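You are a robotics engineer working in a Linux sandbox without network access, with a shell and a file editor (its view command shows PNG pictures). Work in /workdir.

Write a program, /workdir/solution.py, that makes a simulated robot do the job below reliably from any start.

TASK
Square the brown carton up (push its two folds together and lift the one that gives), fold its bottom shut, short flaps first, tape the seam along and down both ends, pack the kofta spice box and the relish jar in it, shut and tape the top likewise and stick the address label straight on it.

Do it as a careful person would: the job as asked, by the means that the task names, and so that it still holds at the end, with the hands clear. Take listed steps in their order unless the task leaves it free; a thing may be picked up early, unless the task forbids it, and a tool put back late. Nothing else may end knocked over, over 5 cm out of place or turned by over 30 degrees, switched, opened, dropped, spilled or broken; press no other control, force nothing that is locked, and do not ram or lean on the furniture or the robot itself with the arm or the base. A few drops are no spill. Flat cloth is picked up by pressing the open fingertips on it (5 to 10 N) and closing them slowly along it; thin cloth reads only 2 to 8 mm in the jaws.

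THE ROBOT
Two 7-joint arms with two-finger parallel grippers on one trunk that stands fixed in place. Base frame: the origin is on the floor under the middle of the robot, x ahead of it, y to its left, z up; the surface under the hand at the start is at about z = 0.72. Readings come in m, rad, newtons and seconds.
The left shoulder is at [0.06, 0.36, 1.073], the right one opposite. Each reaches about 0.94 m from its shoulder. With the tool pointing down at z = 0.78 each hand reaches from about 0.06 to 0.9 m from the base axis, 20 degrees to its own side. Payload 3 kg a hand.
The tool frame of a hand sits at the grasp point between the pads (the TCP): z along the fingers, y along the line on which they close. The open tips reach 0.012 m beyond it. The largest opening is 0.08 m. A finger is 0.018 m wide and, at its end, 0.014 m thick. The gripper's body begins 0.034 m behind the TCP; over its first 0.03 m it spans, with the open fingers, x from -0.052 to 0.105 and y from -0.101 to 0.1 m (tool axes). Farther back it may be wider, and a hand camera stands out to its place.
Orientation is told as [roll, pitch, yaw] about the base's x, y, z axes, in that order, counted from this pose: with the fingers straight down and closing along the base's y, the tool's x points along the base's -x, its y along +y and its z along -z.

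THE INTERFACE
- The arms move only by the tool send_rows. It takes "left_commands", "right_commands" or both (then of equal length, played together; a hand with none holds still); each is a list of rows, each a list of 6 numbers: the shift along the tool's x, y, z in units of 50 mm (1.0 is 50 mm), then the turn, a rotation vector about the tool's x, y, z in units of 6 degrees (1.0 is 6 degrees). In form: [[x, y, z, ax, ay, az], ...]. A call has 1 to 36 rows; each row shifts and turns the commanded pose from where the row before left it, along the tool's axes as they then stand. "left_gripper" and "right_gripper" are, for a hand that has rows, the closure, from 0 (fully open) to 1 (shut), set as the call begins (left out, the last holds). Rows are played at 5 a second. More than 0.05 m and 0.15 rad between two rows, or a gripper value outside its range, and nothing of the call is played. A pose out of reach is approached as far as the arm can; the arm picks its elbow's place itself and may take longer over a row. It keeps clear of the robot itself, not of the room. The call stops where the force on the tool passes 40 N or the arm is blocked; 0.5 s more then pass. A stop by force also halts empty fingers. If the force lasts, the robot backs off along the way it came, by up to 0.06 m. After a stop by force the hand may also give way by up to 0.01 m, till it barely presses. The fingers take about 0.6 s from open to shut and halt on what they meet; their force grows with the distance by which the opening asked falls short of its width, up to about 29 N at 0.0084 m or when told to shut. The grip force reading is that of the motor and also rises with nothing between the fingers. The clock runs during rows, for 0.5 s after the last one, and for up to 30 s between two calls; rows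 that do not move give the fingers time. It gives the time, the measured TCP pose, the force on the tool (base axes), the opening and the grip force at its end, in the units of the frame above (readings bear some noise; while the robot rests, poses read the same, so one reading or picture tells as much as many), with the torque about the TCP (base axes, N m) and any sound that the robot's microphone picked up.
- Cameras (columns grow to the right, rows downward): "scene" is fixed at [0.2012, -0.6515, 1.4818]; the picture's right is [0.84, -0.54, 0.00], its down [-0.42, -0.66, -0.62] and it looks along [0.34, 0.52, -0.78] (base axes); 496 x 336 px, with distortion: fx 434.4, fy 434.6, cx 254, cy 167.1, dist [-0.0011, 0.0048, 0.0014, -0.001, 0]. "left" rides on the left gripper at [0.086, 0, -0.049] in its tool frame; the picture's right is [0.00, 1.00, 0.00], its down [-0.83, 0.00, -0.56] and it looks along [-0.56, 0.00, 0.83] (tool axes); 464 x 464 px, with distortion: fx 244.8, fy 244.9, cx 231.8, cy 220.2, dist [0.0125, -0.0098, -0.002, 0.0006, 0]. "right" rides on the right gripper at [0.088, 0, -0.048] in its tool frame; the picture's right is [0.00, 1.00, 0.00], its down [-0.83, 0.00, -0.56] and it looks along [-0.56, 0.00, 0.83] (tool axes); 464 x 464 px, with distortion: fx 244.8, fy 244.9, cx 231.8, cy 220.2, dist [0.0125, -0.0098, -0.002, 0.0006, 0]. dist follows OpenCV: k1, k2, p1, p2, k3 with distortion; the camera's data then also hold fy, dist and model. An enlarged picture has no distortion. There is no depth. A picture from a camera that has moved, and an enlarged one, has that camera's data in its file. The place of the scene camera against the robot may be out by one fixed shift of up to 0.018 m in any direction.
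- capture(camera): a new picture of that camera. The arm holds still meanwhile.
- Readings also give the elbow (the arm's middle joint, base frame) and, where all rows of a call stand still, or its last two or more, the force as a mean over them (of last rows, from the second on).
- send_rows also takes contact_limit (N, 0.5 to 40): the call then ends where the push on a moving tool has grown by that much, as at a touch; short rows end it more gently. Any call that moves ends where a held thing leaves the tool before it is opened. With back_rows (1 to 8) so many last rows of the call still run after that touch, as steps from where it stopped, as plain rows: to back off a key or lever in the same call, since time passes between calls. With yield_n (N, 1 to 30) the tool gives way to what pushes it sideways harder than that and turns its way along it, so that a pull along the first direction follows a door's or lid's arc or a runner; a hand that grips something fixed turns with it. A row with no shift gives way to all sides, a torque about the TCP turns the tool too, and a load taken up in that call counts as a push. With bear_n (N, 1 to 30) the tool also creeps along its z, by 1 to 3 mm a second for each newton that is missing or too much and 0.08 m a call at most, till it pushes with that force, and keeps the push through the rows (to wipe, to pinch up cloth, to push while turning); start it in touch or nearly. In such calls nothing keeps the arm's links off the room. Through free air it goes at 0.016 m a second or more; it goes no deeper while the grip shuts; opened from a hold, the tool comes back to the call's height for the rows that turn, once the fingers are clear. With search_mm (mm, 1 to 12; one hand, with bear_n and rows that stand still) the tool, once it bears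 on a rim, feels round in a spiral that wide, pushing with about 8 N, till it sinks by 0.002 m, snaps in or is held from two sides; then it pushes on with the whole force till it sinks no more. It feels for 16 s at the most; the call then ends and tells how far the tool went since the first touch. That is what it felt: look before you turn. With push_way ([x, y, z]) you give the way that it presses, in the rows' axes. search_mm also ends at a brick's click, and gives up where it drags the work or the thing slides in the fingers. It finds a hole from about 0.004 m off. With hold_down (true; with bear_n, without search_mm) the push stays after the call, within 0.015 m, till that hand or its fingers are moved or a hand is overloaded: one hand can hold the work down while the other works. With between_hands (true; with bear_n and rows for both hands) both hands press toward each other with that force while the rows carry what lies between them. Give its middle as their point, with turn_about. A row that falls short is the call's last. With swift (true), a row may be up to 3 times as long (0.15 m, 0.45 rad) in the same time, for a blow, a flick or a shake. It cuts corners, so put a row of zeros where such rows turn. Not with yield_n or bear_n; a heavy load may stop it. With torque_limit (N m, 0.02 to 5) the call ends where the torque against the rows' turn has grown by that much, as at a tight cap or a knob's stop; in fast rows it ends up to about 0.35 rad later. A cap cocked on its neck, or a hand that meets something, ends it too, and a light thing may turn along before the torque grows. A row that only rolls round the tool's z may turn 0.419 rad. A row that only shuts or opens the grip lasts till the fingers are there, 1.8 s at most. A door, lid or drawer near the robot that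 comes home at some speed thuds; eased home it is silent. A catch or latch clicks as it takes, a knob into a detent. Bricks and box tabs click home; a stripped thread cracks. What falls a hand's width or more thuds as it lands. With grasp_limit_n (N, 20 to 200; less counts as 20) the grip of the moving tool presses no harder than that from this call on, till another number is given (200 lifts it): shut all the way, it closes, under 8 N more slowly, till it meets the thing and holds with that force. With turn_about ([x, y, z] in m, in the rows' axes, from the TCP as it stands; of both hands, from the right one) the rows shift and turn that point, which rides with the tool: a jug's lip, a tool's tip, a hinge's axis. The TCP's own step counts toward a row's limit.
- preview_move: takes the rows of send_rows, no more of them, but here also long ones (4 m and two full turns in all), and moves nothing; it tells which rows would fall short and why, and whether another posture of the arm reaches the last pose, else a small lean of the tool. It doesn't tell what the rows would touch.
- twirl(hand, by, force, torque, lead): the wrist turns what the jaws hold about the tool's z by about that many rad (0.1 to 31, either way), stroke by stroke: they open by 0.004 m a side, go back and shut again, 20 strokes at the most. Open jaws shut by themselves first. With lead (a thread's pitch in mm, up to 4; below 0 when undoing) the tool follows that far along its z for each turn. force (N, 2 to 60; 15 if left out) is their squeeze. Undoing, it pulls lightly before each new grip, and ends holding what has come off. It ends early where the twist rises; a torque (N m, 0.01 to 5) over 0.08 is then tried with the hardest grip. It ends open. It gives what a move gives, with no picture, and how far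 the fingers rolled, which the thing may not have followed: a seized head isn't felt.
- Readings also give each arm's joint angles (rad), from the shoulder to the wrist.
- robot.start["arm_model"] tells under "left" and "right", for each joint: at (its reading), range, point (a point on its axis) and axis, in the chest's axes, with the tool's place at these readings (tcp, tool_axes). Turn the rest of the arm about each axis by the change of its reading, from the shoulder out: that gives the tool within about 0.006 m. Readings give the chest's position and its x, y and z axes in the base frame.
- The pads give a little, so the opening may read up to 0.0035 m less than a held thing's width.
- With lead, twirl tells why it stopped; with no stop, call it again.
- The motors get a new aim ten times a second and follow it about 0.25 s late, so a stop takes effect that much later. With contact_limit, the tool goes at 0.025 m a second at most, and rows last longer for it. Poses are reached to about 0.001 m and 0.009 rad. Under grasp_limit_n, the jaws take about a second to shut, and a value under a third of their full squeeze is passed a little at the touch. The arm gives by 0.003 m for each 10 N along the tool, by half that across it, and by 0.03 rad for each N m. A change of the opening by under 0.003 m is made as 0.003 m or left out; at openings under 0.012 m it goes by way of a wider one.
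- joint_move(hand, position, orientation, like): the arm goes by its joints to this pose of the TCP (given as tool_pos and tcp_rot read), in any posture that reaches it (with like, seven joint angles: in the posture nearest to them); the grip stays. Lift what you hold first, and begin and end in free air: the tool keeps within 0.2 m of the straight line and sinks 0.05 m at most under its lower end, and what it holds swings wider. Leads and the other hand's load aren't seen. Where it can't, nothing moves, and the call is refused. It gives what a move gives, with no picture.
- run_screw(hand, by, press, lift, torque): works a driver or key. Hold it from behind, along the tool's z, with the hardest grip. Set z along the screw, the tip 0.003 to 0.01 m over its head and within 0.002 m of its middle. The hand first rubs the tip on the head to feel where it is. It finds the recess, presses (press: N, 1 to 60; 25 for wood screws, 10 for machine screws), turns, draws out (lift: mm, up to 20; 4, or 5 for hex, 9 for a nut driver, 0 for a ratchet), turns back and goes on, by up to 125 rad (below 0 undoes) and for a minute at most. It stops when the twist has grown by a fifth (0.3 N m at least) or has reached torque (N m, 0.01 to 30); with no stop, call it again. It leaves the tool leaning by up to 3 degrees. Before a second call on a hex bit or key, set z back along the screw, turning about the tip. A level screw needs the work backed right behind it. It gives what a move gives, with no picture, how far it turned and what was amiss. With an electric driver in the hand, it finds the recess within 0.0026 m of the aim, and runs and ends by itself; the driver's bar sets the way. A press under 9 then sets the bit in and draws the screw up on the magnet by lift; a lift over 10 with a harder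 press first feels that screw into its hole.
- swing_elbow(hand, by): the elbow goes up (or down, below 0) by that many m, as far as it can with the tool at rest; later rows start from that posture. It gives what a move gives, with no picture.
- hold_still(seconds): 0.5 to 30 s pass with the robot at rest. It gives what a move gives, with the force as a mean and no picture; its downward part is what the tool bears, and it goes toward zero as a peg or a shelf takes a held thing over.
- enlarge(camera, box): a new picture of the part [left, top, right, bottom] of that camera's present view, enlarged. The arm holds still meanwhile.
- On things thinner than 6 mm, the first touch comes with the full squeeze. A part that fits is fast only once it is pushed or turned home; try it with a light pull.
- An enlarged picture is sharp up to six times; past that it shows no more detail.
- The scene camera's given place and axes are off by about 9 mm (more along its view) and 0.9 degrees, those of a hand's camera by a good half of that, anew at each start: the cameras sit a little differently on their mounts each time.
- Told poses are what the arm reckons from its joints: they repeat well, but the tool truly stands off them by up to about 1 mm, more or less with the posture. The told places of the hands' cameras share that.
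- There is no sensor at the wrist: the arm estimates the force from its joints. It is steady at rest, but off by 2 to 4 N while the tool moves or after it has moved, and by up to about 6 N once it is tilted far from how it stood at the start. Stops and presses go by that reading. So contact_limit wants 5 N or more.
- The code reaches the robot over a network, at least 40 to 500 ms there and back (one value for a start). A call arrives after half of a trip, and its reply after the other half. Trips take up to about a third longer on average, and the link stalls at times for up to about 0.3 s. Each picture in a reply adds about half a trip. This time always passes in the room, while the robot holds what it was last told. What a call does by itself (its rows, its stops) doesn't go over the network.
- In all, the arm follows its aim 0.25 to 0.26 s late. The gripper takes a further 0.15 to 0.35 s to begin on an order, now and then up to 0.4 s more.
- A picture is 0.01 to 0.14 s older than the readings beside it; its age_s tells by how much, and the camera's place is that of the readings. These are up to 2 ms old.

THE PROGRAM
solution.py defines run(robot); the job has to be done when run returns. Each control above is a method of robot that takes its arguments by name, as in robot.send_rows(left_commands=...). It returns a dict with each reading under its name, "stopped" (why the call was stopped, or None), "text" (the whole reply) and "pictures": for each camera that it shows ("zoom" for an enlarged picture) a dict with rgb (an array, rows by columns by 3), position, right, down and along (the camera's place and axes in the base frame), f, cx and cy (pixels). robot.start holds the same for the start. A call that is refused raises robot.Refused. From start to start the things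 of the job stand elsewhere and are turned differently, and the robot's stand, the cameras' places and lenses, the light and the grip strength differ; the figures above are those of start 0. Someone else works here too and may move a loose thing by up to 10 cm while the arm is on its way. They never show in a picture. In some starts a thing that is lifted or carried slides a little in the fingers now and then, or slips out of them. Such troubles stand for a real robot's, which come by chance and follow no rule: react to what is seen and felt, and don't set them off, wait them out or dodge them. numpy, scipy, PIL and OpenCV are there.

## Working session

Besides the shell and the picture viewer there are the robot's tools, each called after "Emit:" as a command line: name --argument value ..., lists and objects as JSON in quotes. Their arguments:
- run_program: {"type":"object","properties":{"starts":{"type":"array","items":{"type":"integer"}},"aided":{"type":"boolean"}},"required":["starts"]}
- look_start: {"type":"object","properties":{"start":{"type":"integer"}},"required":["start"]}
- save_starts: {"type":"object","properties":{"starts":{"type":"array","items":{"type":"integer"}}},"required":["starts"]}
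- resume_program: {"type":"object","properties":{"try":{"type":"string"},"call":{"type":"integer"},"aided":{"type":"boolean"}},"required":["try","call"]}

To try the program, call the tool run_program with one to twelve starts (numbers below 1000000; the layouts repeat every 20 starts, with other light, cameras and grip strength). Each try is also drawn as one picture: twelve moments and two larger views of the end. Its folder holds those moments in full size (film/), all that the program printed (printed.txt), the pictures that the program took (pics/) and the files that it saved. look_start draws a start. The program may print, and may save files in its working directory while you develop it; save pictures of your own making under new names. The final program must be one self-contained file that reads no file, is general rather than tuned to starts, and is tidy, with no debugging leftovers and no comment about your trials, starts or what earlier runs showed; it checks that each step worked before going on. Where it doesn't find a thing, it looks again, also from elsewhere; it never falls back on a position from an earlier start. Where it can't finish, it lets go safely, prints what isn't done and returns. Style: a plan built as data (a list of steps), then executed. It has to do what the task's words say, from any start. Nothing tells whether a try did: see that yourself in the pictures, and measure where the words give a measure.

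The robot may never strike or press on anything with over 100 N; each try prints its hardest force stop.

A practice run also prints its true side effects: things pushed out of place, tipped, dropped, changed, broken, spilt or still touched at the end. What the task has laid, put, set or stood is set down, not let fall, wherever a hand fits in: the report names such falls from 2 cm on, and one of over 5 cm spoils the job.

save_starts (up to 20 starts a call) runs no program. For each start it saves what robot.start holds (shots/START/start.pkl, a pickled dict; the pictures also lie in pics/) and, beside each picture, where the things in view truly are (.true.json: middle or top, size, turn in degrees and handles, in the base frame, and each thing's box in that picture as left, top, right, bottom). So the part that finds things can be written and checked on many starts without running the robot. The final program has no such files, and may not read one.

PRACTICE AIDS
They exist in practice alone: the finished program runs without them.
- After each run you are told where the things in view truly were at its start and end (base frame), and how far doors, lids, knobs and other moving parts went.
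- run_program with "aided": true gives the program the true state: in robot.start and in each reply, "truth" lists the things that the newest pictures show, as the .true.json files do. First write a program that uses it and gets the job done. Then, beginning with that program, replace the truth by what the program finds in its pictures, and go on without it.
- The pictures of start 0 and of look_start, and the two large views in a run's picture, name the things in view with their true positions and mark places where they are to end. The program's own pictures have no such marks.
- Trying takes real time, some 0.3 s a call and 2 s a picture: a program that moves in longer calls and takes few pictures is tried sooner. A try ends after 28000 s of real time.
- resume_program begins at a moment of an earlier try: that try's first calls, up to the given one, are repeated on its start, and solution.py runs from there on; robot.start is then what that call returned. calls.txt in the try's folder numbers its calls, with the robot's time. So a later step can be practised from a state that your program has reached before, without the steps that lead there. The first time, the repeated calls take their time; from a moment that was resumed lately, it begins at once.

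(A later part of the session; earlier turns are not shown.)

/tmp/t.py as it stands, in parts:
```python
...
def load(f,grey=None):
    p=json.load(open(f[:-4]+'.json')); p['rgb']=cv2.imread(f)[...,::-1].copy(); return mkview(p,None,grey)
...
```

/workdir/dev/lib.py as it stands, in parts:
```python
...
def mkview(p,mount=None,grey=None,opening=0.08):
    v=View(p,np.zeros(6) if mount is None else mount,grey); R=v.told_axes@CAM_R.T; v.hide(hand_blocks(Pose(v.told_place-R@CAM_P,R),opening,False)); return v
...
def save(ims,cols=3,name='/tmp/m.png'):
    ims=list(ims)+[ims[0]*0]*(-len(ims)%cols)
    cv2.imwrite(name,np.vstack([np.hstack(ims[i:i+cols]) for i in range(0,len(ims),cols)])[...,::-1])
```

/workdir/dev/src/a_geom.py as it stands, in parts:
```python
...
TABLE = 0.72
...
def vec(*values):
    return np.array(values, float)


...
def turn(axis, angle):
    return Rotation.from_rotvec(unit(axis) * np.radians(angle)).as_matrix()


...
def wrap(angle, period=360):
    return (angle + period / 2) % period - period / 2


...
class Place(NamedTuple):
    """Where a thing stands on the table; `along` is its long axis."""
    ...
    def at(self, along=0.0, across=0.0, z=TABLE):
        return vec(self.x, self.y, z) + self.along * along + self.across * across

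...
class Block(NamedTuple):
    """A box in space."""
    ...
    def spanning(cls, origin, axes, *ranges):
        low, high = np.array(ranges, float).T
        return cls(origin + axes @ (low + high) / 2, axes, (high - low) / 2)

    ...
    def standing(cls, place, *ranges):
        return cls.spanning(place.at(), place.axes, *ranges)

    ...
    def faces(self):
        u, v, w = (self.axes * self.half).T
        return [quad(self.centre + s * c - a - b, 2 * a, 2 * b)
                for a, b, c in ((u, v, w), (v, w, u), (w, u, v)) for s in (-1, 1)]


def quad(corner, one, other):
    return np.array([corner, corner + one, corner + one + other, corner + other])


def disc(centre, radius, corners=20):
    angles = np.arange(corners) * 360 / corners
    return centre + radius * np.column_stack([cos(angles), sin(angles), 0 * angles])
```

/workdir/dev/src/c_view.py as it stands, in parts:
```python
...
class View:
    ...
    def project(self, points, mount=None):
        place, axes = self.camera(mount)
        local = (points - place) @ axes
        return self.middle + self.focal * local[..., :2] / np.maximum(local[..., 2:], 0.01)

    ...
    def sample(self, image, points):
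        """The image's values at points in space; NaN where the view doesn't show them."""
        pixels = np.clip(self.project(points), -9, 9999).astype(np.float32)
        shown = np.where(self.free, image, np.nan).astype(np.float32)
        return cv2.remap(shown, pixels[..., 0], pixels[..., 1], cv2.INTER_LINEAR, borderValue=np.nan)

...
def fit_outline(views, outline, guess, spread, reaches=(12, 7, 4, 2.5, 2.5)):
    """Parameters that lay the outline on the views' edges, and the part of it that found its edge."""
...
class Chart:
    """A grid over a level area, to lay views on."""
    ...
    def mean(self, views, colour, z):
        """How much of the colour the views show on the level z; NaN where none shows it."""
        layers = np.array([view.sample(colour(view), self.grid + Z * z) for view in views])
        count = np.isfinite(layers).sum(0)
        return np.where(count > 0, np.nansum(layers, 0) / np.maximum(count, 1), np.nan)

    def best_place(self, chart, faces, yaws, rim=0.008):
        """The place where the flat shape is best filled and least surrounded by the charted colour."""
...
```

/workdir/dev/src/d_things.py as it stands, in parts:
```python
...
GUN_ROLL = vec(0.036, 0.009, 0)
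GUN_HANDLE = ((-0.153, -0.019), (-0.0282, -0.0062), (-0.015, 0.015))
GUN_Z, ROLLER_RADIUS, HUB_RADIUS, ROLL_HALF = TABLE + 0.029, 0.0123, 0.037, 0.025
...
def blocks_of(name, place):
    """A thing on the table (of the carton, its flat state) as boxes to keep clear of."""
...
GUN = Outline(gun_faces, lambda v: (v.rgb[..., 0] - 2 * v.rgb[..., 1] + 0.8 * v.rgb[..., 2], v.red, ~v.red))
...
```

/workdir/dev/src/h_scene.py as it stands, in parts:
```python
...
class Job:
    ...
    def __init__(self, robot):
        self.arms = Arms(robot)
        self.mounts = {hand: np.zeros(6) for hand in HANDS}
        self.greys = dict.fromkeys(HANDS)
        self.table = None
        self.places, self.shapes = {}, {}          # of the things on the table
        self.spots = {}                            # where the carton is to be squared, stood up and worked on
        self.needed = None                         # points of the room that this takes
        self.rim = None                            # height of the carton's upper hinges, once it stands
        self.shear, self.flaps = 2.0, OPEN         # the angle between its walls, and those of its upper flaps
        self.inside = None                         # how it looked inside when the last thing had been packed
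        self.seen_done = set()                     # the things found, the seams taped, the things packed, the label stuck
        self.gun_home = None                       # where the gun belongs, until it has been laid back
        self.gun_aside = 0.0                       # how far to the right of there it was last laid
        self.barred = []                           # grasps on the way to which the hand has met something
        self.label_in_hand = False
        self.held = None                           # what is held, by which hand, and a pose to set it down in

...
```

```bash
cd /workdir/dev; cat x_data.txt; cat x_drop.txt; cat tail.py; cat t_over.py | head -50; ls /workdir/; ls /workdir/tries 2>/dev/null | tail -5
```

```text
def take_stock(job):
    let_go(job)
    job.park(); job.find_carton()
    for name in {"jar","box"}-set(job.shapes): job.seek(name)
def _data(job):
    if 'gun' in job.shapes: return tape_seam(job)
    for x,y in ((0.6,-0.1),(0.58,-0.3),(0.55,-0.52),(0.36,-0.52),(0.36,-0.3)):
        job.arms.fly('right',viewpoint(vec(x,y,1.17),vec(x+.12,y,TABLE),0),rest=1); job.look('right')
    log('GUN',TRUTH.get('red tape gun')); job.arms.fly('right',PARK['right'])
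    raise KeyError('end')
PLAN[9]=PLAN[9]._replace(action=_data); FULL=list(PLAN)
_slid0=has_slid
def has_slid(*a):
    job=_st['job']; _st['n']=_st.get('n',0)+1
    rng=np.random.default_rng(int(abs(job.mounts['right'][0])*1e7)+SEED); u,h=rng.random(),rng.uniform(0,.08)
    if _st['n']==1:
        arms=job.arms; pose=arms.aim['right'].raised(-h)
        if u>.8: pose=arms.aim['right'].moved((job.carton.across+job.carton.along)*.16*rng.uniform(.2,.8))
        arms.go('right',pose,step=.035,rest=1)
        arms.go('right',grip=.66,rest=8); job.held=None
        arms.robot.capture(camera='scene'); log('DROPPED',u,h,TRUTH.get('red tape gun'))
        raise Trouble('dropped')
    return _slid0(*a)

# ======== development tail
import os, sys, pickle, time, base64, traceback
np.set_printoptions(precision=4, suppress=True, linewidth=200)
TRUTH={}; _log=open('log.txt','w'); _st=dict(calls=CALL0,pic=0,job=None,step=0)
def log(*a): print(*a,file=_log,flush=True)
def _r(v,k=1,f='.0f'): return ' '.join('?' if x is None else format(x*k,f) for x in v)
def tcarton(full=False):
    T=TRUTH; c=T.get('brown carton')
    if not c: return ''
    f=lambda n: T.get('brown carton '+n,{}).get('now'); S=('left','right','front','back')
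    w=f('left wall') or f('right wall')
    r=f"c {_r(c['centre'],1000)} y{c['yaw']:.0f} t{c['tilt']} w{_r([w])} b {_r([f(s+' bottom flap') for s in S])} t {_r([f(s+' top flap') for s in S])}".replace(' -0 ',' 0 ').replace(' -0 ',' 0 ').replace('b 90 90 90 90 ','')
    if r==_st.get('tc') and not full: return '='
    _st['tc']=r; return r
def _where():
    out=[]; f=sys._getframe(2)
    while f and f.f_code.co_name not in ('perform','_perform'):
        if f.f_code.co_name not in ('order','follow','go','go_both','fly','fly_both','picture','look','_look','look_from','<listcomp>','<dictcomp>') : out.append(f'{f.f_code.co_name}:{f.f_lineno}')
        f=f.f_back
    return '<'.join(out[:2])
def swivel(h,o):
    R_=Rotation.from_euler('xyz',o[h+'_tcp_rot']).as_matrix()@FINGERS_DOWN; a=unit(vec(*o[h+'_tool_pos'])-R_[:,2]*.21-SHOULDER[h]); side=unit(np.cross(Z,a)); up=np.cross(a,side); e=vec(*o[h+'_elbow'])-SHOULDER[h]
    return np.degrees(np.arctan2(e@side*(1 if h=='left' else -1),e@up))
class Proxy:
    def __init__(s,robot): s._r=robot; s.start=robot.start; s.Refused=robot.Refused; s._note(robot.start)
    def _note(s,o):
        t=o.get('truth') or []
        for x in (t.get('things',[]) if isinstance(t,dict) else t): TRUTH[x['name']]=x
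    def __getattr__(s,n):
        def call(**kw):
            o=getattr(s._r,n)(**kw); _st['calls']+=1; s._note(o); _st['last']=o
            if n not in ('capture','enlarge','preview_move'):
                m=f"{_st['calls']} {o['time']:.0f}s {_where()}"
                for h in HANDS:
                    if h+'_commands' in kw or kw.get('hand')==h:
                        q=vec(*o[h+'_joint angles']); lo,hi=JR[h]; g=np.minimum(q-lo,hi-q)
                        m+=f" |{h[0].upper()} {_r(o[h+'_tool_pos'],1000)} F {_r(o[h+'_wrist_force'])} w{o[h+'_width']*1000:.1f} e{swivel(h,o):.0f}"+(f" j{g.argmin()+1}:{g.min():.2f}" if g.min()<0.3 else '')+(f' tw{q[2]:.1f}' if abs(q[2])>.7 else '')
                m+=' | '+tcarton()+' '+' '.join(l for l in o['text'].split('\n') if l.startswith('heard') or 'out of reach' in l and n!='swing_elbow')+(' STOP '+o['stopped'][:90] if o['stopped'] else '')
                J=_st['job']; H=J and J.held
                if H and H[0]!='carton':
                    g=TRUTH.get({'jar':'relish jar','box':'kofta spice box','gun':'red tape gun','overturned gun':'red tape gun'}[H[0]]); h=H[1]
                    if g and g is not _st.get('lastg'):
                        _st['lastg']=g; R_=Rotation.from_euler('xyz',o[h+'_tcp_rot']).as_matrix()@FINGERS_DOWN; d=R_.T@(vec(*g['centre'])-o[h+'_tool_pos'])
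                        if np.abs(d-_st.get('inhand',9)).max()>0.0025: m+=f" inhand {_r(d,1000)} t{g.get('tilt')}"; _st['inhand']=d
                for n_ in ('kofta spice box','relish jar','red tape gun','address label','label feeder','leaflet'):
                    g=TRUTH.get(n_)
                    if g:
                        k_=n_.split()[-1]; now=vec(*g['centre']); old=_st.get(k_)
                        if old is not None and np.linalg.norm(now-old)>0.004 and not (H and H[0]==k_): m+=f" *{k_} {_r(now,1000)} y{g['yaw']:.0f} t{g.get('tilt')}"
                        _st[k_]=now
                log(m)
            return o
        return call
_lo=vec(-2.86,-1.73,-2.86,0.105,-2.86,-0.576,-3.648); JR=JOINT_RANGES
_look0=Job.look; VIEWS=[]
def _look(job,hand):
    d_=job.arms.pose(hand).p-job.arms.aim[hand].p; a_=np.degrees(Rotation.from_matrix(job.arms.pose(hand).R.T@job.arms.aim[hand].R).magnitude())
    if np.linalg.norm(d_)>.0018 or a_>.7: log(f'   drift {hand} {_r(d_,1000,".1f")} {a_:.2f}')
    v=_look0(job,hand); _st['pic']+=1; name=f"v{_st['calls']:03d}{hand[0]}"
    if SAVE_VIEWS:
        p=dict(_st['last']['pictures'][hand]); p['rgb']=cv2.imencode('.png',p['rgb'])[1]
        pickle.dump(dict(p=p,T=dict(TRUTH),mount=job.mounts[hand],grey=v.grey,free=np.packbits(v.free),pose={h:tuple(job.arms.pose(h)) for h in HANDS},where=_where()),open(name+'.pkl','wb'))
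    log('   look',name,_where()); return v
Job.look=_look
_fit0=fit_outline
def fit_outline(*a,**k):
    v,f=_fit0(*a,**k); w=_where()
    if not w.startswith(('find','refined','<genexpr>')): log('   fit',w,np.round(v,4),f'{f:.2f}')
    return v,f
def _plain(x):
    if isinstance(x,Place): return ('Place',tuple(x))
    if isinstance(x,Pose): return ('Pose',tuple(x))
    if isinstance(x,Block): return ('Block',tuple(x))
    if isinstance(x,list): return [_plain(v) for v in x]
    if isinstance(x,tuple): return ('tuple',[_plain(v) for v in x])
    if isinstance(x,dict): return {k:_plain(v) for k,v in x.items()}
    return x
def _rich(x):
    if isinstance(x,tuple) and len(x)==2 and isinstance(x[0],str): return tuple(_rich(x[1])) if x[0]=='tuple' else {'Place':Place,'Pose':Pose,'Block':Block}[x[0]](*x[1])
    if isinstance(x,list): return [_rich(v) for v in x]
    if isinstance(x,dict): return {k:_rich(v) for k,v in x.items()}
    return x
def true_place(name):
    n,d={'carton':('brown carton',0),'label':('address label',90),'jar':('relish jar',0),'box':('kofta spice box',0),'gun':('red tape gun',0),'leaflet':('leaflet',90)}.get(name,('',0))
    if n not in TRUTH: return None
    g=TRUTH[n]; p=Place(*g['centre'][:2],g['yaw']+d)
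    if name=='carton' and g['centre'][2]>0.76:
        w=TRUTH.get(n+' left wall',TRUTH.get(n+' right wall',{})).get('now',90); s=1 if g['centre'][2]>0.81 else -1
        return p.shifted(0.075*cos(w),s*(0.0018+0.075*sin(w)))
    return p.shifted(-0.0965) if name=='leaflet' else p
def errs(job):
    s=''
    for name,p in job.places.items():
        t=true_place(name)
        if t is None: s+=f' {name}=({p.x:.3f},{p.y:.3f},{p.yaw:.0f})'; continue
        d=p.axes.T@(p.at()-t.at())*1000; s+=f' {name}=({p.x:.3f},{p.y:.3f},{p.yaw:.0f})[{d[0]:.0f},{d[1]:.0f}'+('' if name=='jar' else f',{wrap(p.yaw-t.yaw,180):.0f}')+']'
    return s
_perform0=perform
def _perform(job,step):
    k=FULL.index(step)
    _st['job']=job; t0=time.process_time(); log(f"== {k} {step.name} (call {_st['calls']})")
    pickle.dump((_st['calls'],_plain(dict({a:b for a,b in job.__dict__.items() if a!='arms'},aim=job.arms.aim))),open(f'state{k}.pkl' if not os.path.exists(f'state{k}.pkl') else f'state{k}_{_st["calls"]}.pkl','wb'))
    if k>=UPTO: raise Trouble('end of the practice')
    def action(job):
        try: return step.action(job)
        except Exception as e:
            log('!! TROUBLE',repr(e)[:200],traceback.extract_tb(e.__traceback__)[-1].lineno)
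            if not isinstance(e,Trouble): log(traceback.format_exc())
            raise
    try: _perform0(job,step._replace(action=action))
    finally:
        if AIDED_LOOK and TRUTH: job.arms.robot.capture(camera='scene')
        log(f'   cpu {time.process_time()-t0:.0f}s',errs(job),f'sh {job.shear:.0f} fl',_r(job.flaps),'|',tcarton(True)); pickle.dump(TRUTH,open(f'truth{k}.pkl','wb'))
perform=_perform; FULL=list(PLAN)
if STATE:
    _init0=Job.__init__
    def _init(job,robot):
        _init0(job,robot); st=_rich(pickle.loads(base64.b64decode(STATE))); job.arms.aim=st.pop('aim'); job.__dict__.update(st)
    Job.__init__=_init
    PLAN=[s_._replace(done=lambda job,d=s_.done: _st['job'] is None or d(job)) if k_<FIRST else s_ for k_,s_ in enumerate(PLAN)]; FULL=PLAN
_run0=run; _print=print
def run(robot):
    globals()['print']=lambda *a,**k: _print(*a,**k) if k else _print(' '.join(map(str,a))[:110])
    try: _run0(Proxy(robot))
    except Exception as e: _print('CRASH',repr(e)[:150]); log(traceback.format_exc())
_grip0=handle_in
def handle_in(view):
    job=_st['job']
    if TRUTH: job.arms.robot.capture(camera='scene')
    g=TRUTH.get('red tape gun'); P=job.arms.pose('right'); r=_grip0(view)
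    log('   handle',_r(r),'grip',job.arms.reply['right_finger_force'],*(('gun in hand',_r(P.R.T@(vec(*g['centre'])-P.p),1000,'.1f'),'tilt',g.get('tilt')) if g else ()))
    return r
_share0=View.share
def _share(*a):
    r=_share0(*a); log(f'   share {r:.2f}'); return r
View.share=_share
_tape0=tape_shows
def tape_shows(*a):
    r=_tape0(*a); log('   tape_shows',r); return r
_area0=changed_area
def changed_area(*a):
    r=_area0(*a); log(f'   changed area {r*1e4:.1f} cm2'); return r
from lib import *
def loadv(f):
    d=pickle.load(open(f,'rb')); p=d['p']; p['rgb']=cv2.imdecode(p['rgb'],1); return mkview(p,d['mount'],d['grey'],.056)
if __name__=='__main__':
    V=[loadv(f'/workdir/runs/126_start247/v{k}r.pkl') for k in (146,148)]; g=Place(.553,-.614,-75); ims=[]
    A,B=np.meshgrid(np.arange(-.17,.17,.0006),np.arange(.08,-.08,-.0006))
    v=V[1]
    for z,ch in ((TABLE+.052,None),(TABLE+.036,'m')):
        P=g.at(z=z)+g.along*A[...,None]+g.across*B[...,None]
        if ch: im=np.stack([v.sample(m,P) for m in (v.red,v.warm,v.card)],-1)*255
        else: im=np.stack([v.sample(c,P) for c in np.moveaxis(v.rgb,-1,0)],-1)*110
        im=np.ascontiguousarray(np.clip(np.nan_to_num(im),0,255).astype(np.uint8))
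        for a in np.arange(-.16,.17,.02): cv2.line(im,(int((a+.17)/.0006),0),(int((a+.17)/.0006),12 if abs(a)>1e-6 else 266),(0,255,255))
        for b in np.arange(-.06,.07,.02): cv2.line(im,(0,int((.08-b)/.0006)),(12 if abs(b)>1e-6 else 570,int((.08-b)/.0006)),(0,255,255))
        ims.append(im)
    save(ims,2)
dev
m0.png
m1.png
pics
runs
shots
solution.py
start0
```

```bash
cd /workdir/dev; sed -n 1,180p src/f_poses.py
```

```text
# ---------------------------------------------------------------- where the hands go

DRIFT = 0.068                                                 # how far the carton slides while it is squared
ASKEW = turn(Y, -14)                                          # keeps the left wrist off the right shoulder as it lifts the carton
GUN_ASIDE = (0.0, 0.02, 0.04, 0.06, 0.08)                     # how far the gun may give way while the carton is turned over
GUN_GRIP = Pose(vec(-0.032, -0.0172, -0.003), FINGERS_DOWN)   # the hand, in the gun's axes


def pitched(way, pitch):
    """Tool axes with the fingers pointing that way and down by the pitch, one above the other."""
    return hand_axes(np.cross(Z, way), -way, 90 - pitch)


def squaring(base, angle, push, lift=0.0):
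    """The fingertips at the two folds of the carton, which lies on a wall at `base` and is opened by the angle."""
    behind = CARD * sin(angle)
    if angle > 45:                                               # the rising wall must miss the left gripper
        behind = max(behind, 0.038 + CARD * sin(angle) - (0.059 - CARD * cos(angle)) * cos(angle) / sin(angle))
    low = np.interp(angle, (15, 30, 50), (0.003, 0.0045, 0.006))
    left = base.at(push - LENGTH / 2 - behind, 0, TABLE + low)
    right = base.at(LENGTH / 2 + WIDTH * cos(angle) - push, 0, TABLE + CARD + WIDTH * sin(angle) + lift)
    return [Pose(point - R @ vec(-0.009, 0, TIP), R)
            for point, R in ((left, hand_axes(-base.along, lean=5)), (right, hand_axes(base.along, lean=4)))]


def drifted(flat, angle):
    """The carton is slid to the right as it opens, so that it has room to lean over to the left."""
    return flat.shifted(np.interp(angle, (30, 50, 90), (0, 0.04, 0.085)))


def roof_pinch(lying, shear, pitch):
    """The left hand round the edge of the lying carton's uppermost bottom flap."""
    edge = lying.at(WIDTH * cos(shear), -HEIGHT / 2 - FLAP, TABLE + 1.5 * CARD + WIDTH * sin(shear))
    R = pitched(lying.across, pitch)
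    return Pose(edge + R @ vec(0, 0.011, 0.011), R @ ASKEW)


def down_to_roof(lying, shear):
    """The way there, steep at first."""
    return [roof_pinch(lying, shear, pitch).moved(Z * up - lying.across * back)
            for pitch, up, back in ((72, 0.13, 0.02), (64, 0.03, 0.016), (54, 0.006, 0.012), (48, 0, 0))]


def lifted_by_roof(pinch, lying):
    """The way up from there, on which the carton swings round to hang."""
    return [Pose(pinch.p + (Z + lying.across * 0.6) * rise, pitched(lying.across, pitch) @ ASKEW)
            for rise, pitch in ((0.08, 48), (0.12, 55), (0.15, 75), (0.15, 90))]


def stood_down(place, tilt=0.0):
    """The left hand when the carton that hangs from it, askew and tilted, has its lowest edge where it is to stand."""
    pinch = Flap.of(place.shifted(0.02), RIM_INVERTED, LEFT_SIDE).pinch(-1)
    wall = place.across * 2 * SIDE + Z * (RIM_INVERTED - TABLE)
    return Pose(pinch.p + turn(place.along, tilt) @ wall - wall, pinch.R @ ASKEW)


def astride_corners(carton, shear, gap=0.0):
    """Both hands, a little open, each with its fingertips round a sharp corner of the inverted carton."""
    poses = []
    for side in (-1, 1):
        out, lean_way = heading(carton.yaw + 38) * side, heading(carton.yaw + 12) * side
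        corner = carton.at(side * (END + SIDE * cos(shear)), side * SIDE * sin(shear), RIM_INVERTED - 0.03)
        poses.append(tip_at(corner + out * (gap - 0.005), hand_axes(out, lean_way, 47)))
    return poses


class Flap(NamedTuple):
    """An upper flap: the middle of its hinge, the way out of the carton and how far it is folded in."""
    hinge: np.ndarray
    out: np.ndarray
    angle: float

    @classmethod
    def of(cls, carton, rim, which, angle=0.0):
        out, short = heading(carton.yaw + 90 * (which - 1)), which in (FAR_END, NEAR_END)
        return cls(carton.at(z=rim - SHORT_DROP * short) + out * (END_HINGE if short else SIDE_HINGE), out, angle)

    def pinch(self, camera_side):
        """The fingers round the middle of the flap's edge."""
        way, _ = flap_ways(self.out, self.angle)
        return Pose(self.hinge + way * (FLAP - 0.011), hand_axes(np.cross(self.out, Z) * camera_side, -self.out, self.angle))

    def on_edge(self, angle, R, push=0.0015):
        """The fingertips' end face on the flap's edge."""
        way, _ = flap_ways(self.out, angle)
        return tip_at(self.hinge + way * FLAP + self.out * CARD / 2 + R[:, 2] * push, R)

    def on_face(self, angle, radius, R, face=1, gap=0.0):
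        """A fingertip on the flap's outer (1) or inner (-1) face."""
        way, normal = flap_ways(self.out, angle)
        return touching(self.hinge + way * radius + face * normal * (CARD / 2 + gap), face * normal, R)

    def beside_edge(self, angle, gap=0.0):
        """The side of the nearly upright fingers against the flap's edge."""
        way, _ = flap_ways(self.out, angle)
        return Pose(self.hinge + way * FLAP + self.out * (0.011 + gap), hand_axes(self.out, lean=8))


def gun_on(carton, rim, along, up, pitch):
    """The right hand when the gun's roller is at that place over the seam, its handle raised by the pitch."""
    nose = carton.along * cos(pitch) - Z * sin(pitch)
    axes = np.column_stack([nose, np.cross(-carton.across, nose), -carton.across])
    return Pose(carton.at(along, 0, rim + up) + axes @ (GUN_GRIP.p - GUN_ROLLER), axes @ GUN_GRIP.R)


def astride_seam(carton, rim, along):
    """The left hand with one open finger on each long flap."""
    return Pose(carton.at(along, 0, rim + 0.006), hand_axes(carton.along * np.sign(along)))


def label_pinch(label, back=0.0):
    """The left hand round the label's overhanging end, or that far short of it."""
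    return tip_at(label.at(0.017 - LABEL_LENGTH / 2 - back, 0, LABEL_Z), pitched(label.along, 40))


def label_held(carton, along, up, pitch):
    """The left hand with the label's near end at that place over the lid."""
    return tip_at(carton.at(along, LABEL_ACROSS, LID + up), pitched(carton.along, pitch))


def gun_blocks(hand):
    """The gun in the hand, as boxes."""
    axes = hand.R @ GUN_GRIP.R.T
    origin = hand.p - axes @ GUN_GRIP.p - axes @ (Z * GUN_Z)
    return [Block(origin + axes @ b.centre, axes @ b.axes, b.half) for b in blocks_of("gun", Place(0, 0))]


def skimming(start, end):
    """The way from one pose of the hand to another on which the gun stays low; until it hangs, too low for its nose to droop."""
    poses = glide("right", start, end, 12)
    gaps = [np.interp(-pose.R[2, 2], (cos(70), cos(40)), (0.04, 0.003)) for pose in poses]
    lowest = [min(block.points(1)[:, 2].min() for block in gun_blocks(pose)) for pose in poses]
    return [pose.raised(TABLE + gap - z) for pose, gap, z in zip(poses, gaps, lowest)]


def squeezing(pivot, roll, push):
    """Both hands, nearly level, pressing on the long walls at the pivot (a place and its height)."""
    place, z = pivot
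    up = turn(place.across, roll) @ Z
    relief = max(15, place.yaw - 7) * roll / 90                  # keeps the left wrist off the end of its range
    poses = []
    for out, slant in ((place.across, 8 + relief), (-place.across, 8)):
        fingers = -out * cos(slant) - up * sin(slant)
        camera = up * cos(slant) - out * sin(slant)
        R = np.column_stack([camera, np.cross(fingers, camera), fingers])
        poses.append(tip_at(place.at(z=z) + out * (SIDE - push + 0.009 * abs(sin(slant))), R))
    return poses


def quarter_turn(start, end, corner, push=0.006):
    """The squeezed carton turned by 90 degrees, its lowest edge (along, below the pivot) just over the table."""
    pairs = [squeezing(start, -90, push)]
    for angle in np.linspace(0, 90, 16):
        place = Place(*(vec(*start[0]) + (vec(*end[0]) - start[0]) * angle / 90))
        pairs.append(squeezing((place, TABLE + 0.013 + corner[0] * sin(angle) + corner[1] * cos(angle)), angle - 90, push))
    return pairs + [squeezing(end, 0, push)]


def flip_turns(carton, goal):
    """Start, end and lowest edge of the two quarter turns that bring the inverted carton upright at the goal."""
    midway = goal._replace(yaw=min(goal.yaw, 12))
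    return [((carton.shifted(-0.035), TABLE + 0.13), (midway.shifted(0.04), TABLE + END + 0.035), (END + 0.035, 0.13)),
            ((midway.shifted(0.002), TABLE + END + 0.02), (goal.shifted(0.02), TABLE + 0.087), (0.087, END + 0.02))]


def moving_grasps(name, place):
    """Ways to take a thing off the table, the plainest first."""
    if name == "gun":
        return [Pose(place.at(z=GUN_Z) + place.axes @ GUN_GRIP.p, place.axes @ GUN_GRIP.R)]
    if name == "jar":
        return [Pose(place.at(z=TABLE + 0.055), hand_axes(heading(yaw))) for yaw in range(0, 360, 20)]
    return [Pose(place.at(along * end, 0, TABLE + 0.037), hand_axes(place.along * end, lean=lean))
            for along, lean in ((0, 0), (-0.015, 0), (0.015, 0), (-0.02, -25), (0.02, 15)) for end in (1, -1)]


def packing_grasp(name, place, camera_way, floor=0.0):
    """The hand on the jar or the box, leaning so that it can reach the carton's floor."""
    ahead, z, lean = (0.0, 0.052, 34) if name == "jar" else (0.005, 0.033, 34)
    return Pose(place.at(z=TABLE + floor + z) + camera_way * ahead, hand_axes(camera_way, lean=-lean))
```

```bash
cd /workdir/dev; sed -n 180,272p src/f_poses.py; cat lib.py; cat build.py; ls ../runs/135_start320 | head -40
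```

```text
    return Pose(place.at(z=TABLE + floor + z) + camera_way * ahead, hand_axes(camera_way, lean=-lean))


def packing_grasps(name, place):
    ways = [heading(yaw) for yaw in range(0, 360, 20)] if name == "jar" else [place.along, -place.along]
    return [packing_grasp(name, place, way) for way in ways]


# ---------------------------------------------------------------- room to work in

@lru_cache
def hand_shape(opening):
    return np.concatenate([block.points() for block in hand_blocks(Pose(np.zeros(3), np.eye(3)), opening)])


def hand_points(poses, opening=0.0):
    return np.concatenate([pose.p + hand_shape(opening) @ pose.R.T for pose in poses])


def face_points(faces):
    u, v = np.reshape(np.meshgrid(*[np.linspace(0, 1, 14)] * 2), (2, -1, 1))
    return np.concatenate([face[0] + u * (face[1] - face[0]) + v * (face[3] - face[0]) for face in faces])


def underside(*clouds):
    """The lowest of the points over each bit of the table."""
    points = np.concatenate(clouds)
    points = points[np.argsort(points[:, 2])]
    _, first = np.unique(np.floor(points[:, :2] / 0.012) @ (1, 1000), return_index=True)
    return points[first]


def placed(points, place):
    return place.at(z=0) + points @ place.axes.T


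def clearance(points, blocks):
    """The least gap between the points and the blocks, up to 0.05."""
    low, high = points.min(0), points.max(0)
    near = [b for b in blocks if np.linalg.norm(b.centre - np.clip(b.centre, low, high)) < np.linalg.norm(b.half) + 0.05]
    return min([0.05] + [block.distance(points).min() for block in near])


def reach_margin(hand, poses):
    """How far the poses stay within the arm's reach, the wrist's turn and clear of the other arm's shoulder."""
    margins = []
    for pose in poses:
        stretch = np.linalg.norm(pose.wrist - SHOULDER[hand])
        twist = twist_and_lean(hand, pose)[0] - yaw_of(pose.p - SHOULDER[hand]) - (45 if hand == "right" else -45)
        margins += [stretch - 0.3, 0.775 - stretch, (155 - abs(twist)) / 1000,
                    np.linalg.norm(pose.wrist - SHOULDER[hand] * (1, -1, 1)) - 0.2]
    return min(margins)


def sheet_room(*places):
    """The flat carton at those places, counted as thick so that an overlap with anything shows in full."""
    points = underside(*[face_points(lying_faces(place)) for place in places])
    return np.concatenate([points, points + Z * 0.022])


def corners_between(start, goal):
    """Where the flat carton turns the corner if it is slid first lengthwise, or first crosswise."""
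    along, across, _ = (goal.at() - start.at()) @ start.axes
    return start.shifted(along), start.shifted(0, across)


def squaring_room():
    """What the hands and the carton sweep through while it is squared and stood up, in the flat carton's axes."""
    flat = Place(0, 0)
    lying = flat.shifted(DRIFT)
    hands = [pose for angle in (2, 15, 30, 50, 90) for pose in squaring(drifted(flat, angle), angle, -0.01)]
    return np.concatenate([sheet_room(flat), underside(hand_points(hands + down_to_roof(lying, 88), 0.056),
                                                       face_points(lying_faces((*lying, 110)) + lying_faces((*lying, 137))))])


def standing_room():
    """The same while it is stood down, hanging askew, and turned."""
    return underside(*[face_points(standing_faces((*place, *OPEN), RIM_INVERTED))
                       for place in ((0, 0, 0, 72), (0, 0.015, 0, 97), (0, 0, -35, 90))])


def taping_extremes(carton, rim):
    return [gun_on(carton, rim, *way) for way in ((0.14, -0.06, 84), (-0.133, 0, 40), (-0.133, -0.06, 58))]


def working_room(yaw):
    """The same for all that is done to the carton at its working place, which has that yaw."""
    carton = Place(0, 0, yaw)
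    hands = [pose for turning in flip_turns(carton, carton) for pair in quarter_turn(*turning, -0.015)[1::4] for pose in pair]
    guns = taping_extremes(carton, RIM_UPRIGHT)
    return underside(hand_points(hands, 0.048), hand_points(guns, 0.022),
                     face_points(standing_faces((*carton, 90, *OPEN), RIM_INVERTED)),
                     *[block.points() for pose in guns for block in gun_blocks(pose)])
import glob,pickle,sys,time
exec(compile(''.join(open(f).read().rstrip('\n')+'\n\n' for f in sorted(glob.glob('/workdir/dev/src/[a-y]_*.py'))),'/workdir/solution.py','exec'))
np.set_printoptions(precision=4, suppress=True, linewidth=200)
CAM_P,CAM_R=CAMERA
def mkview(p,mount=None,grey=None,opening=0.08):
    v=View(p,np.zeros(6) if mount is None else mount,grey); R=v.told_axes@CAM_R.T; v.hide(hand_blocks(Pose(v.told_place-R@CAM_P,R),opening,False)); return v
def true_place(T,name):
    n,d={'carton':('brown carton',0),'label':('address label',90),'jar':('relish jar',0),'box':('kofta spice box',0),'gun':('red tape gun',0),'leaflet':('leaflet',90)}[name]
    if n not in T: return None
    p=Place(*T[n]['centre'][:2],T[n]['yaw']+d)
    return p.shifted(-0.0965) if name=='leaflet' else p
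def err(name,p,t):
    if p is None: return f'{name}:NONE'
    if t is None: return f'{name}:?'
    d=t.axes.T@(p.at()-t.at())*1000
    return f'{name}:{d[0]:.1f},{d[1]:.1f},'+('' if name=='jar' else f'{wrap(p.yaw-t.yaw,180):.1f}')
def draw(v,faces,im=None,col=(0,255,0),sc=1):
    if im is None: im=cv2.resize(np.clip(v.rgb*120,0,255).astype(np.uint8),None,fx=sc,fy=sc,interpolation=cv2.INTER_CUBIC)
    for f in faces: cv2.polylines(im,[np.rint(((v.project(f)+.5)*sc-.5)*16).astype(np.int32)],True,col,1,cv2.LINE_AA,4)
    return im
def save(ims,cols=3,name='/tmp/m.png'):
    ims=list(ims)+[ims[0]*0]*(-len(ims)%cols)
    cv2.imwrite(name,np.vstack([np.hstack(ims[i:i+cols]) for i in range(0,len(ims),cols)])[...,::-1])
"""build.py final | build.py [upto] [try step]"""
import sys,glob,pickle,base64,numpy as np
src=''.join(open(f).read().rstrip('\n')+'\n\n' for f in sorted(glob.glob('/workdir/dev/src/[a-y]_*.py'))).rstrip('\n')+'\n'
a=sys.argv[1:]
if a[:1]!=['final']:
    upto=int(a[0]) if a else 99; first=0; state=''; call=0
    if len(a)>1:
        first=int(a[-1]); call,st=pickle.load(open(f'/workdir/runs/{a[1]}/state{a[2]}.pkl','rb')); state=base64.b64encode(pickle.dumps(st)).decode()
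        print('resume',a[1],'call',call)
    m=pickle.load(open('/workdir/shots/1/start.pkl','rb'))['arm_model']
    jr={h:np.array(m[h]['range']).T.tolist() for h in ('left','right')}
    src+=f"\nUPTO={upto}; FIRST={first}; CALL0={call}; STATE={state!r}; SAVE_VIEWS=True; AIDED_LOOK=True; JOINT_RANGES={jr}\n"+open('/workdir/dev/tail.py').read()
    import os
    if os.path.exists('/workdir/dev/extra.py'): src+=open('/workdir/dev/extra.py').read()
compile(src,'solution.py','exec'); open('/workdir/solution.py','w').write(src); print(len(src.split('\n')),'lines')
calls.txt
film
film.png
log.txt
pics
printed.txt
solution.py
state0.pkl
state1.pkl
state2.pkl
state2_47.pkl
state3.pkl
state4.pkl
state5.pkl
state6.pkl
state7.pkl
state8.pkl
state9.pkl
state9_170.pkl
truth0.pkl
truth1.pkl
truth2.pkl
truth3.pkl
truth4.pkl
truth5.pkl
truth6.pkl
truth7.pkl
truth8.pkl
truth9.pkl
v002l.pkl
v003r.pkl
v005r.pkl
v007r.pkl
v009r.pkl
v012l.pkl
v014l.pkl
v016l.pkl
v021l.pkl
v023l.pkl
v032l.pkl
```

```bash
cd /workdir/dev; cat > g_data.py <<'E'
from lib import *
import os
def loadv(f):
    d=pickle.load(open(f,'rb')); p=d['p']; p['rgb']=cv2.imdecode(p['rgb'],1); v=mkview(p,d['mount'],d['grey'],.056); v.T=d['T']; v.where=d['where']; return v
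def _rich(x):
    if isinstance(x,tuple) and len(x)==2 and isinstance(x[0],str): return tuple(_rich(x[1])) if x[0]=='tuple' else {'Place':Place,'Pose':Pose,'Block':Block}[x[0]](*x[1])
    if isinstance(x,list): return [_rich(v) for v in x]
    if isinstance(x,dict): return {k:_rich(v) for k,v in x.items()}
    return x
S=[320,321,323,324,326,328,330,333,335,336,339]
def case(s):
    d=f'/workdir/runs/135_start{s}'
    fs=sorted(glob.glob(d+'/v*r.pkl'))[-5:]
    st=sorted(glob.glob(d+'/state9_*.pkl'))[-1]
    call,state=pickle.load(open(st,'rb'))
    V=[loadv(f) for f in fs]
    return V,_rich(state),V[-1].T,call
E
cat > /tmp/a.py <<'E'
from g_data import *
ims=[]
for s in S:
    V,st,T,call=case(s)
    g=T['red tape gun']
    if s==320: print(g)
    # top view
    im=np.full((330,330,3),255,np.uint8)
    def px(p): return np.rint(np.c_[(0.15-p[:,1])*400,(1.1-p[:,0])*400]).astype(np.int32)
    for n,sh in st['shapes'].items():
        for b in sh:
            for f in b.faces(): cv2.polylines(im,[px(f)],True,(120,120,120),1)
    h=st['gun_home']
    for b in blocks_of('gun',h):
        for f in b.faces(): cv2.polylines(im,[px(f)],True,(0,200,0),1)
    for b in blocks_of('gun',Place(*g['centre'][:2],g['yaw'])):
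        for f in b.faces(): cv2.polylines(im,[px(f)],True,(255,0,0),1)
    cv2.putText(im,f"{s} t{g['tilt']} y{g['yaw']:.0f} c{call}",(5,320),0,.5,(0,0,0))
    ims.append(im)
save(ims,4)
E
export PYTHONPATH=.:$PYTHONPATH; python /tmp/a.py
```

```text
{'name': 'red tape gun', 'centre': [0.659, -0.284, 0.769], 'size': [0.307, 0.125, 0.058], 'yaw': -101.0, 'tilt': 90, 'foot_top_z': [0.656, 0.883], 'handles': [[0.678, -0.192, 0.752]]}
```

View /tmp/m.png

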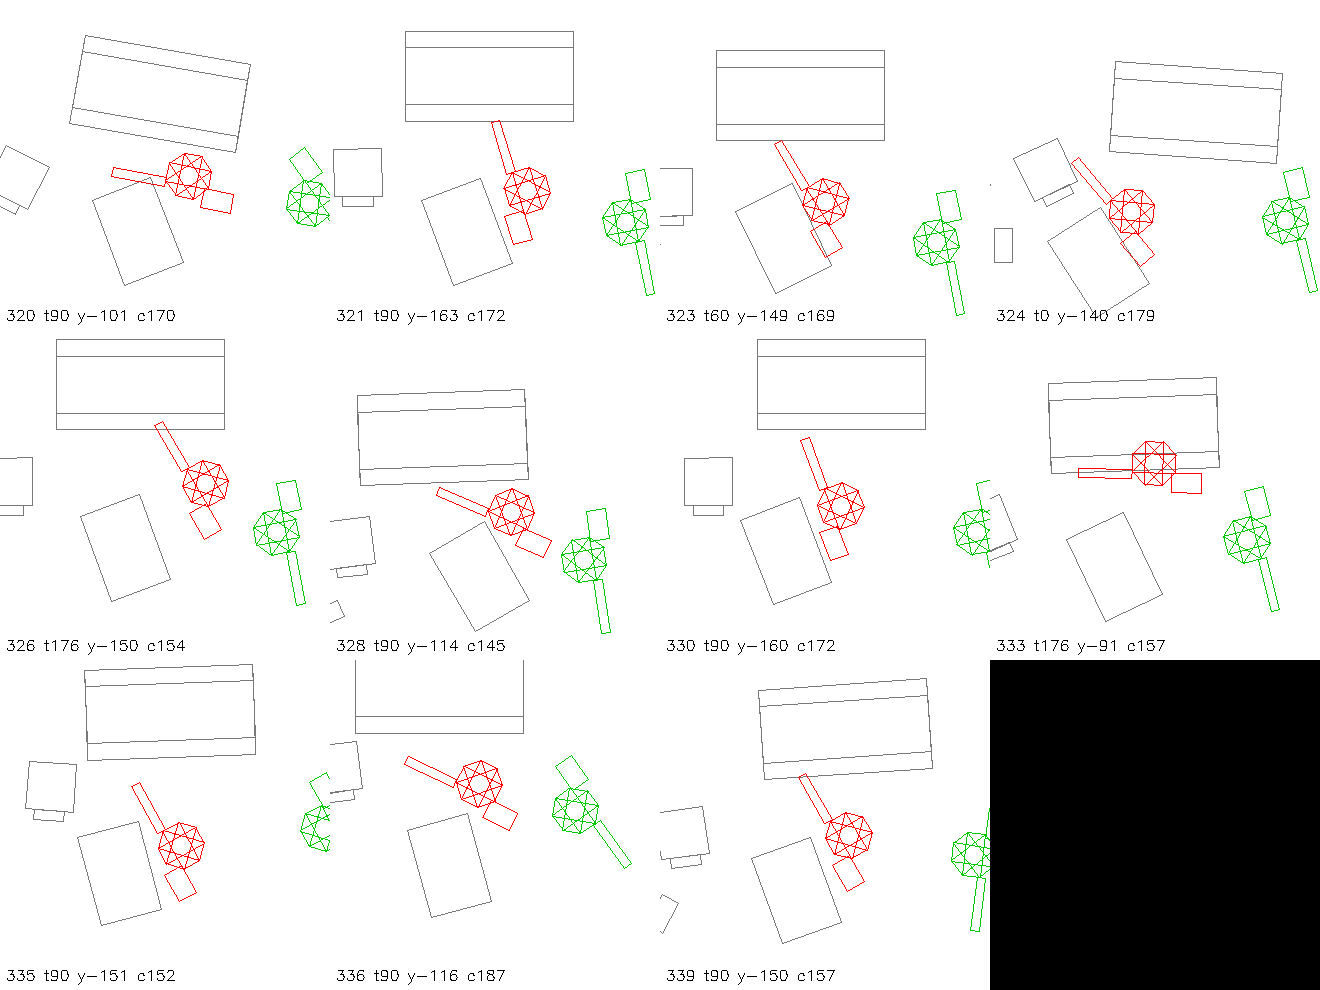

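```bash
cd /workdir/dev; cat > /tmp/a.py <<'E'
from g_data import *
ims=[]
for s in (320,321,323,333,326,339):
    V,st,T,call=case(s)
    c=vec(*T['red tape gun']['centre'])
    for k in (0,1,2):
        v=V[k]; u=np.clip(v.project(c[None])[0],110,354).astype(int)
        im=np.clip(v.rgb*120,0,255).astype(np.uint8)[u[1]-110:u[1]+110,u[0]-110:u[0]+110]
        ims.append(np.ascontiguousarray(im))
save(ims,6)
E
export PYTHONPATH=.:$PYTHONPATH; python /tmp/a.py
```

```text
(no output)
```

View /tmp/m.png

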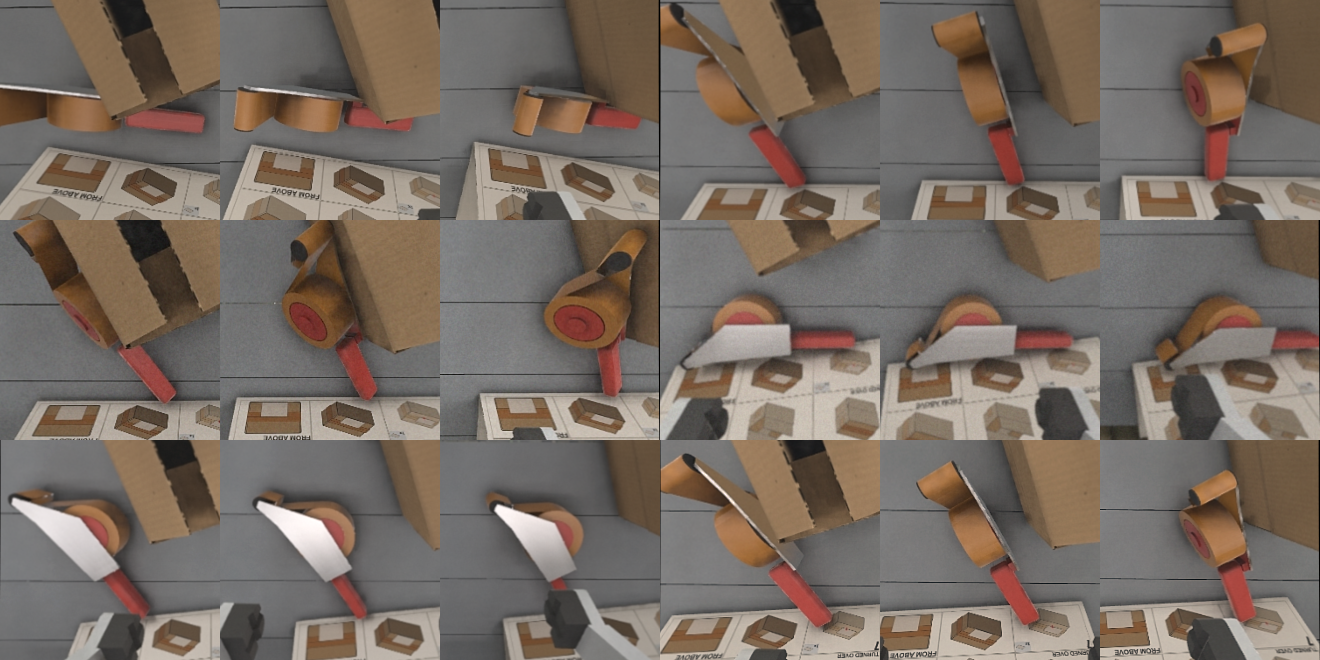

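```bash
cd /workdir/dev; cat ed.py; cp -r src src_slide; cat > /tmp/a.py <<'E'
from g_data import *
def overturned_gun_faces(values):
    place = Place(*values)
    hub = disc(GUN_ROLL * (1, -1, 1) + Z * (TABLE + 2 * ROLL_HALF), HUB_RADIUS, 48)
    handle = Block.standing(place, (-0.153, -0.04), (0.0062, 0.0282), (0.007, 0.037))
    return handle.faces() + [place.at(z=0) + hub[hub[:, 1] < -0.022] @ place.axes.T]
def edgewise_gun_faces(values):
    place = Place(*values)
    axes = place.axes @ turn(Y, -18) @ turn(X, -90)
    return Block.spanning(place.at(z=TABLE + 0.049), axes, *GUN_HANDLE).faces()
def edge_template(place):
    return [quad(place.at(-0.15,-0.015),place.along*0.12,place.across*0.03),quad(place.at(-0.02,-0.025),place.along*0.14,place.across*0.05)]
L={'plate':(gun_faces,gun_faces,lambda v:v.red,TABLE+.05),'over':(overturned_gun_faces,overturned_gun_faces,lambda v:v.red,TABLE+.042),
   'edge':(edge_template,edgewise_gun_faces,lambda v:v.redness>.36,TABLE+.06)}
for s in S:
    V,st,T,call=case(s); g=T['red tape gun']; t=Place(*g['centre'][:2],g['yaw'])
    others=[f for n,sh in st['shapes'].items() for b in sh for f in b.faces()]
    V=V[:3]; out=f"{s} t{g['tilt']:3d}"
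    for n,(tf,faces,col,z) in L.items():
        chart=Chart((.3,1),(-.8,.1),.003)
        colour=chart.mean(V,col,z)
        p,sc=chart.best_place(colour,tf,range(-180,180,5))
        val,found=fit_outline(V,GUN._replace(faces=faces),p,(.02,.02,10),(12,7,4,2.5,2.5))
        q=Place(*val); d=t.axes.T@(q.at()-t.at())*1000
        out+=f" | {n} sc{sc:.2f} f{found:.2f} [{d[0]:4.0f},{d[1]:4.0f},{wrap(q.yaw-t.yaw):4.0f}]"
    print(out)
E
export PYTHONPATH=.:$PYTHONPATH; time python /tmp/a.py
```

```text
def rep(f,a,b,n=1):
    p='/workdir/dev/src/'+f.removesuffix('.py')+'.py'; s=open(p).read(); assert s.count(a)>=1,(f,a); open(p,'w').write(s.replace(a,b) if n==0 else s.replace(a,b,n))
def fn(f,name,new):
    """replace top-level function/class or method `name` by text `new`"""
    import re
    p='/workdir/dev/src/'+f.removesuffix('.py')+'.py'; s=open(p).read(); m=re.search(r'^( *)(def|class) '+name+r'\b',s,re.M); ind=m.group(1)
    e=re.compile(r'\n\n+(?= {0,%d}\S)'%len(ind)).search(s,m.end()); end=e.start() if e else len(s.rstrip('\n'))
    if not new.strip(): s=s[:m.start()]+s[e.end():] if e else s[:m.start()].rstrip('\n')+'\n'
    else: s=s[:m.start()]+new.strip('\n')+s[end:]
    open(p,'w').write(s)
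320 t 90 | plate sc0.25 f0.33 [-169, -20,-175] | over sc0.46 f0.35 [  11,  -2,   5] | edge sc0.34 f0.49 [  -5,  -0,   0]
321 t 90 | plate sc0.35 f0.09 [ -21,  -4,-176] | over sc0.47 f0.29 [  10,  13,  15] | edge sc0.35 f0.06 [ -14,   2,-159]
323 t 60 | plate sc0.42 f0.14 [   4,   5,  -1] | over sc0.45 f0.27 [-190,  13, 180] | edge sc0.48 f0.44 [   3,  -9,  -0]
324 t  0 | plate sc0.82 f0.80 [   1,  -0,   0] | over sc0.56 f0.44 [  -1, -36,  -0] | edge sc0.47 f0.13 [-104, -17,  -3]
326 t176 | plate sc0.26 f0.07 [ -40, -20, 159] | over sc0.53 f0.62 [  -2,   2,   2] | edge sc0.24 f0.09 [ -11,  -6, 157]
328 t 90 | plate sc0.28 f0.11 [ -95,  -7, -36] | over sc0.48 f0.23 [-191,   5,-171] | edge sc0.37 f0.65 [  -3,   0,   1]
330 t 90 | plate sc0.36 f0.08 [ -21,  -0,-176] | over sc0.45 f0.26 [  12,  14,  13] | edge sc0.37 f0.06 [ -12,   4,-156]
333 t176 | plate sc0.35 f0.10 [ -35, -17, 164] | over sc0.72 f0.69 [  -0,   3,   2] | edge sc0.38 f0.11 [  -8,  -8, 159]
335 t 90 | plate sc0.32 f0.08 [ -20,  -3,-173] | over sc0.45 f0.22 [  17,  10,  11] | edge sc0.36 f0.05 [  -5,  47, 152]
336 t 90 | plate sc0.28 f0.05 [ -81, -28,  71] | over sc0.44 f0.35 [  15,  16,  14] | edge sc0.34 f0.00 [ -42,   2,-159]
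339 t 90 | plate sc0.34 f0.12 [-100,  -2, -30] | over sc0.45 f0.18 [-204,  22,-174] | edge sc0.45 f0.15 [ -90,  -4,-166]
real	0m19.846s
user	0m19.630s
sys	0m0.324s
```

```bash
cd /workdir/dev; cat > /tmp/a.py <<'E'
from g_data import *
ims=[]
for s in S:
    V,st,T,call=case(s); g=T['red tape gun']; t=Place(*g['centre'][:2],g['yaw'])
    chart=Chart((t.x-.2,t.x+.2),(t.y-.2,t.y+.2),.002)
    a=chart.mean(V[:3],lambda v:v.red,TABLE+.04); b=chart.mean(V[:3],lambda v:(v.redness>.33)&~v.red,TABLE+.075); c=chart.mean(V[:3],lambda v:v.card,TABLE+.075)
    ims.append(np.ascontiguousarray((np.nan_to_num(np.dstack([a,b,c*.6]))*255).astype(np.uint8)[::-1,::-1]))
    v=V[1]; P=t.at(.036,0,.8 if g['tilt']==90 else .77)[None,None]
    print(s,g['tilt'],v.sample(v.redness,P),v.sample(v.yellowness,P),v.sample(v.light,P))
save(ims,6)
E
export PYTHONPATH=.:$PYTHONPATH; python /tmp/a.py
```

```text
320 90 [[0.3135]] [[0.3621]] [[1.031]]
321 90 [[0.3323]] [[0.4084]] [[0.8976]]
323 60 [[0.3938]] [[0.5591]] [[0.6924]]
324 0 [[0.6185]] [[0.0541]] [[0.8427]]
326 176 [[0.0353]] [[0.005]] [[1.9993]]
328 90 [[0.3244]] [[0.3541]] [[1.0578]]
330 90 [[0.3438]] [[0.4137]] [[0.9527]]
333 176 [[0.0378]] [[0.0237]] [[1.3562]]
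335 90 [[0.3348]] [[0.4046]] [[1.0549]]
336 90 [[0.2912]] [[0.282]] [[0.9822]]
339 90 [[0.3365]] [[0.4018]] [[1.0542]]Traceback (most recent call last):
  File "/tmp/a.py", line 10, in <module>
    save(ims,6)
    ~~~~^^^^^^^
  File "/workdir/dev/lib.py", line 23, in save
    cv2.imwrite(name,np.vstack([np.hstack(ims[i:i+cols]) for i in range(0,len(ims),cols)])[...,::-1])
                                ~~~~~~~~~^^^^^^^^^^^^^^^
    return _nx.concatenate(arrs, 1, dtype=dtype, casting=casting)
           ~~~~~~~~~~~~~~~^^^^^^^^^^^^^^^^^^^^^^^^^^^^^^^^^^^^^^^
ValueError: all the input array dimensions except for the concatenation axis must match exactly, but along dimension 0, the array at index 0 has size 200 and the array at index 1 has size 201
```

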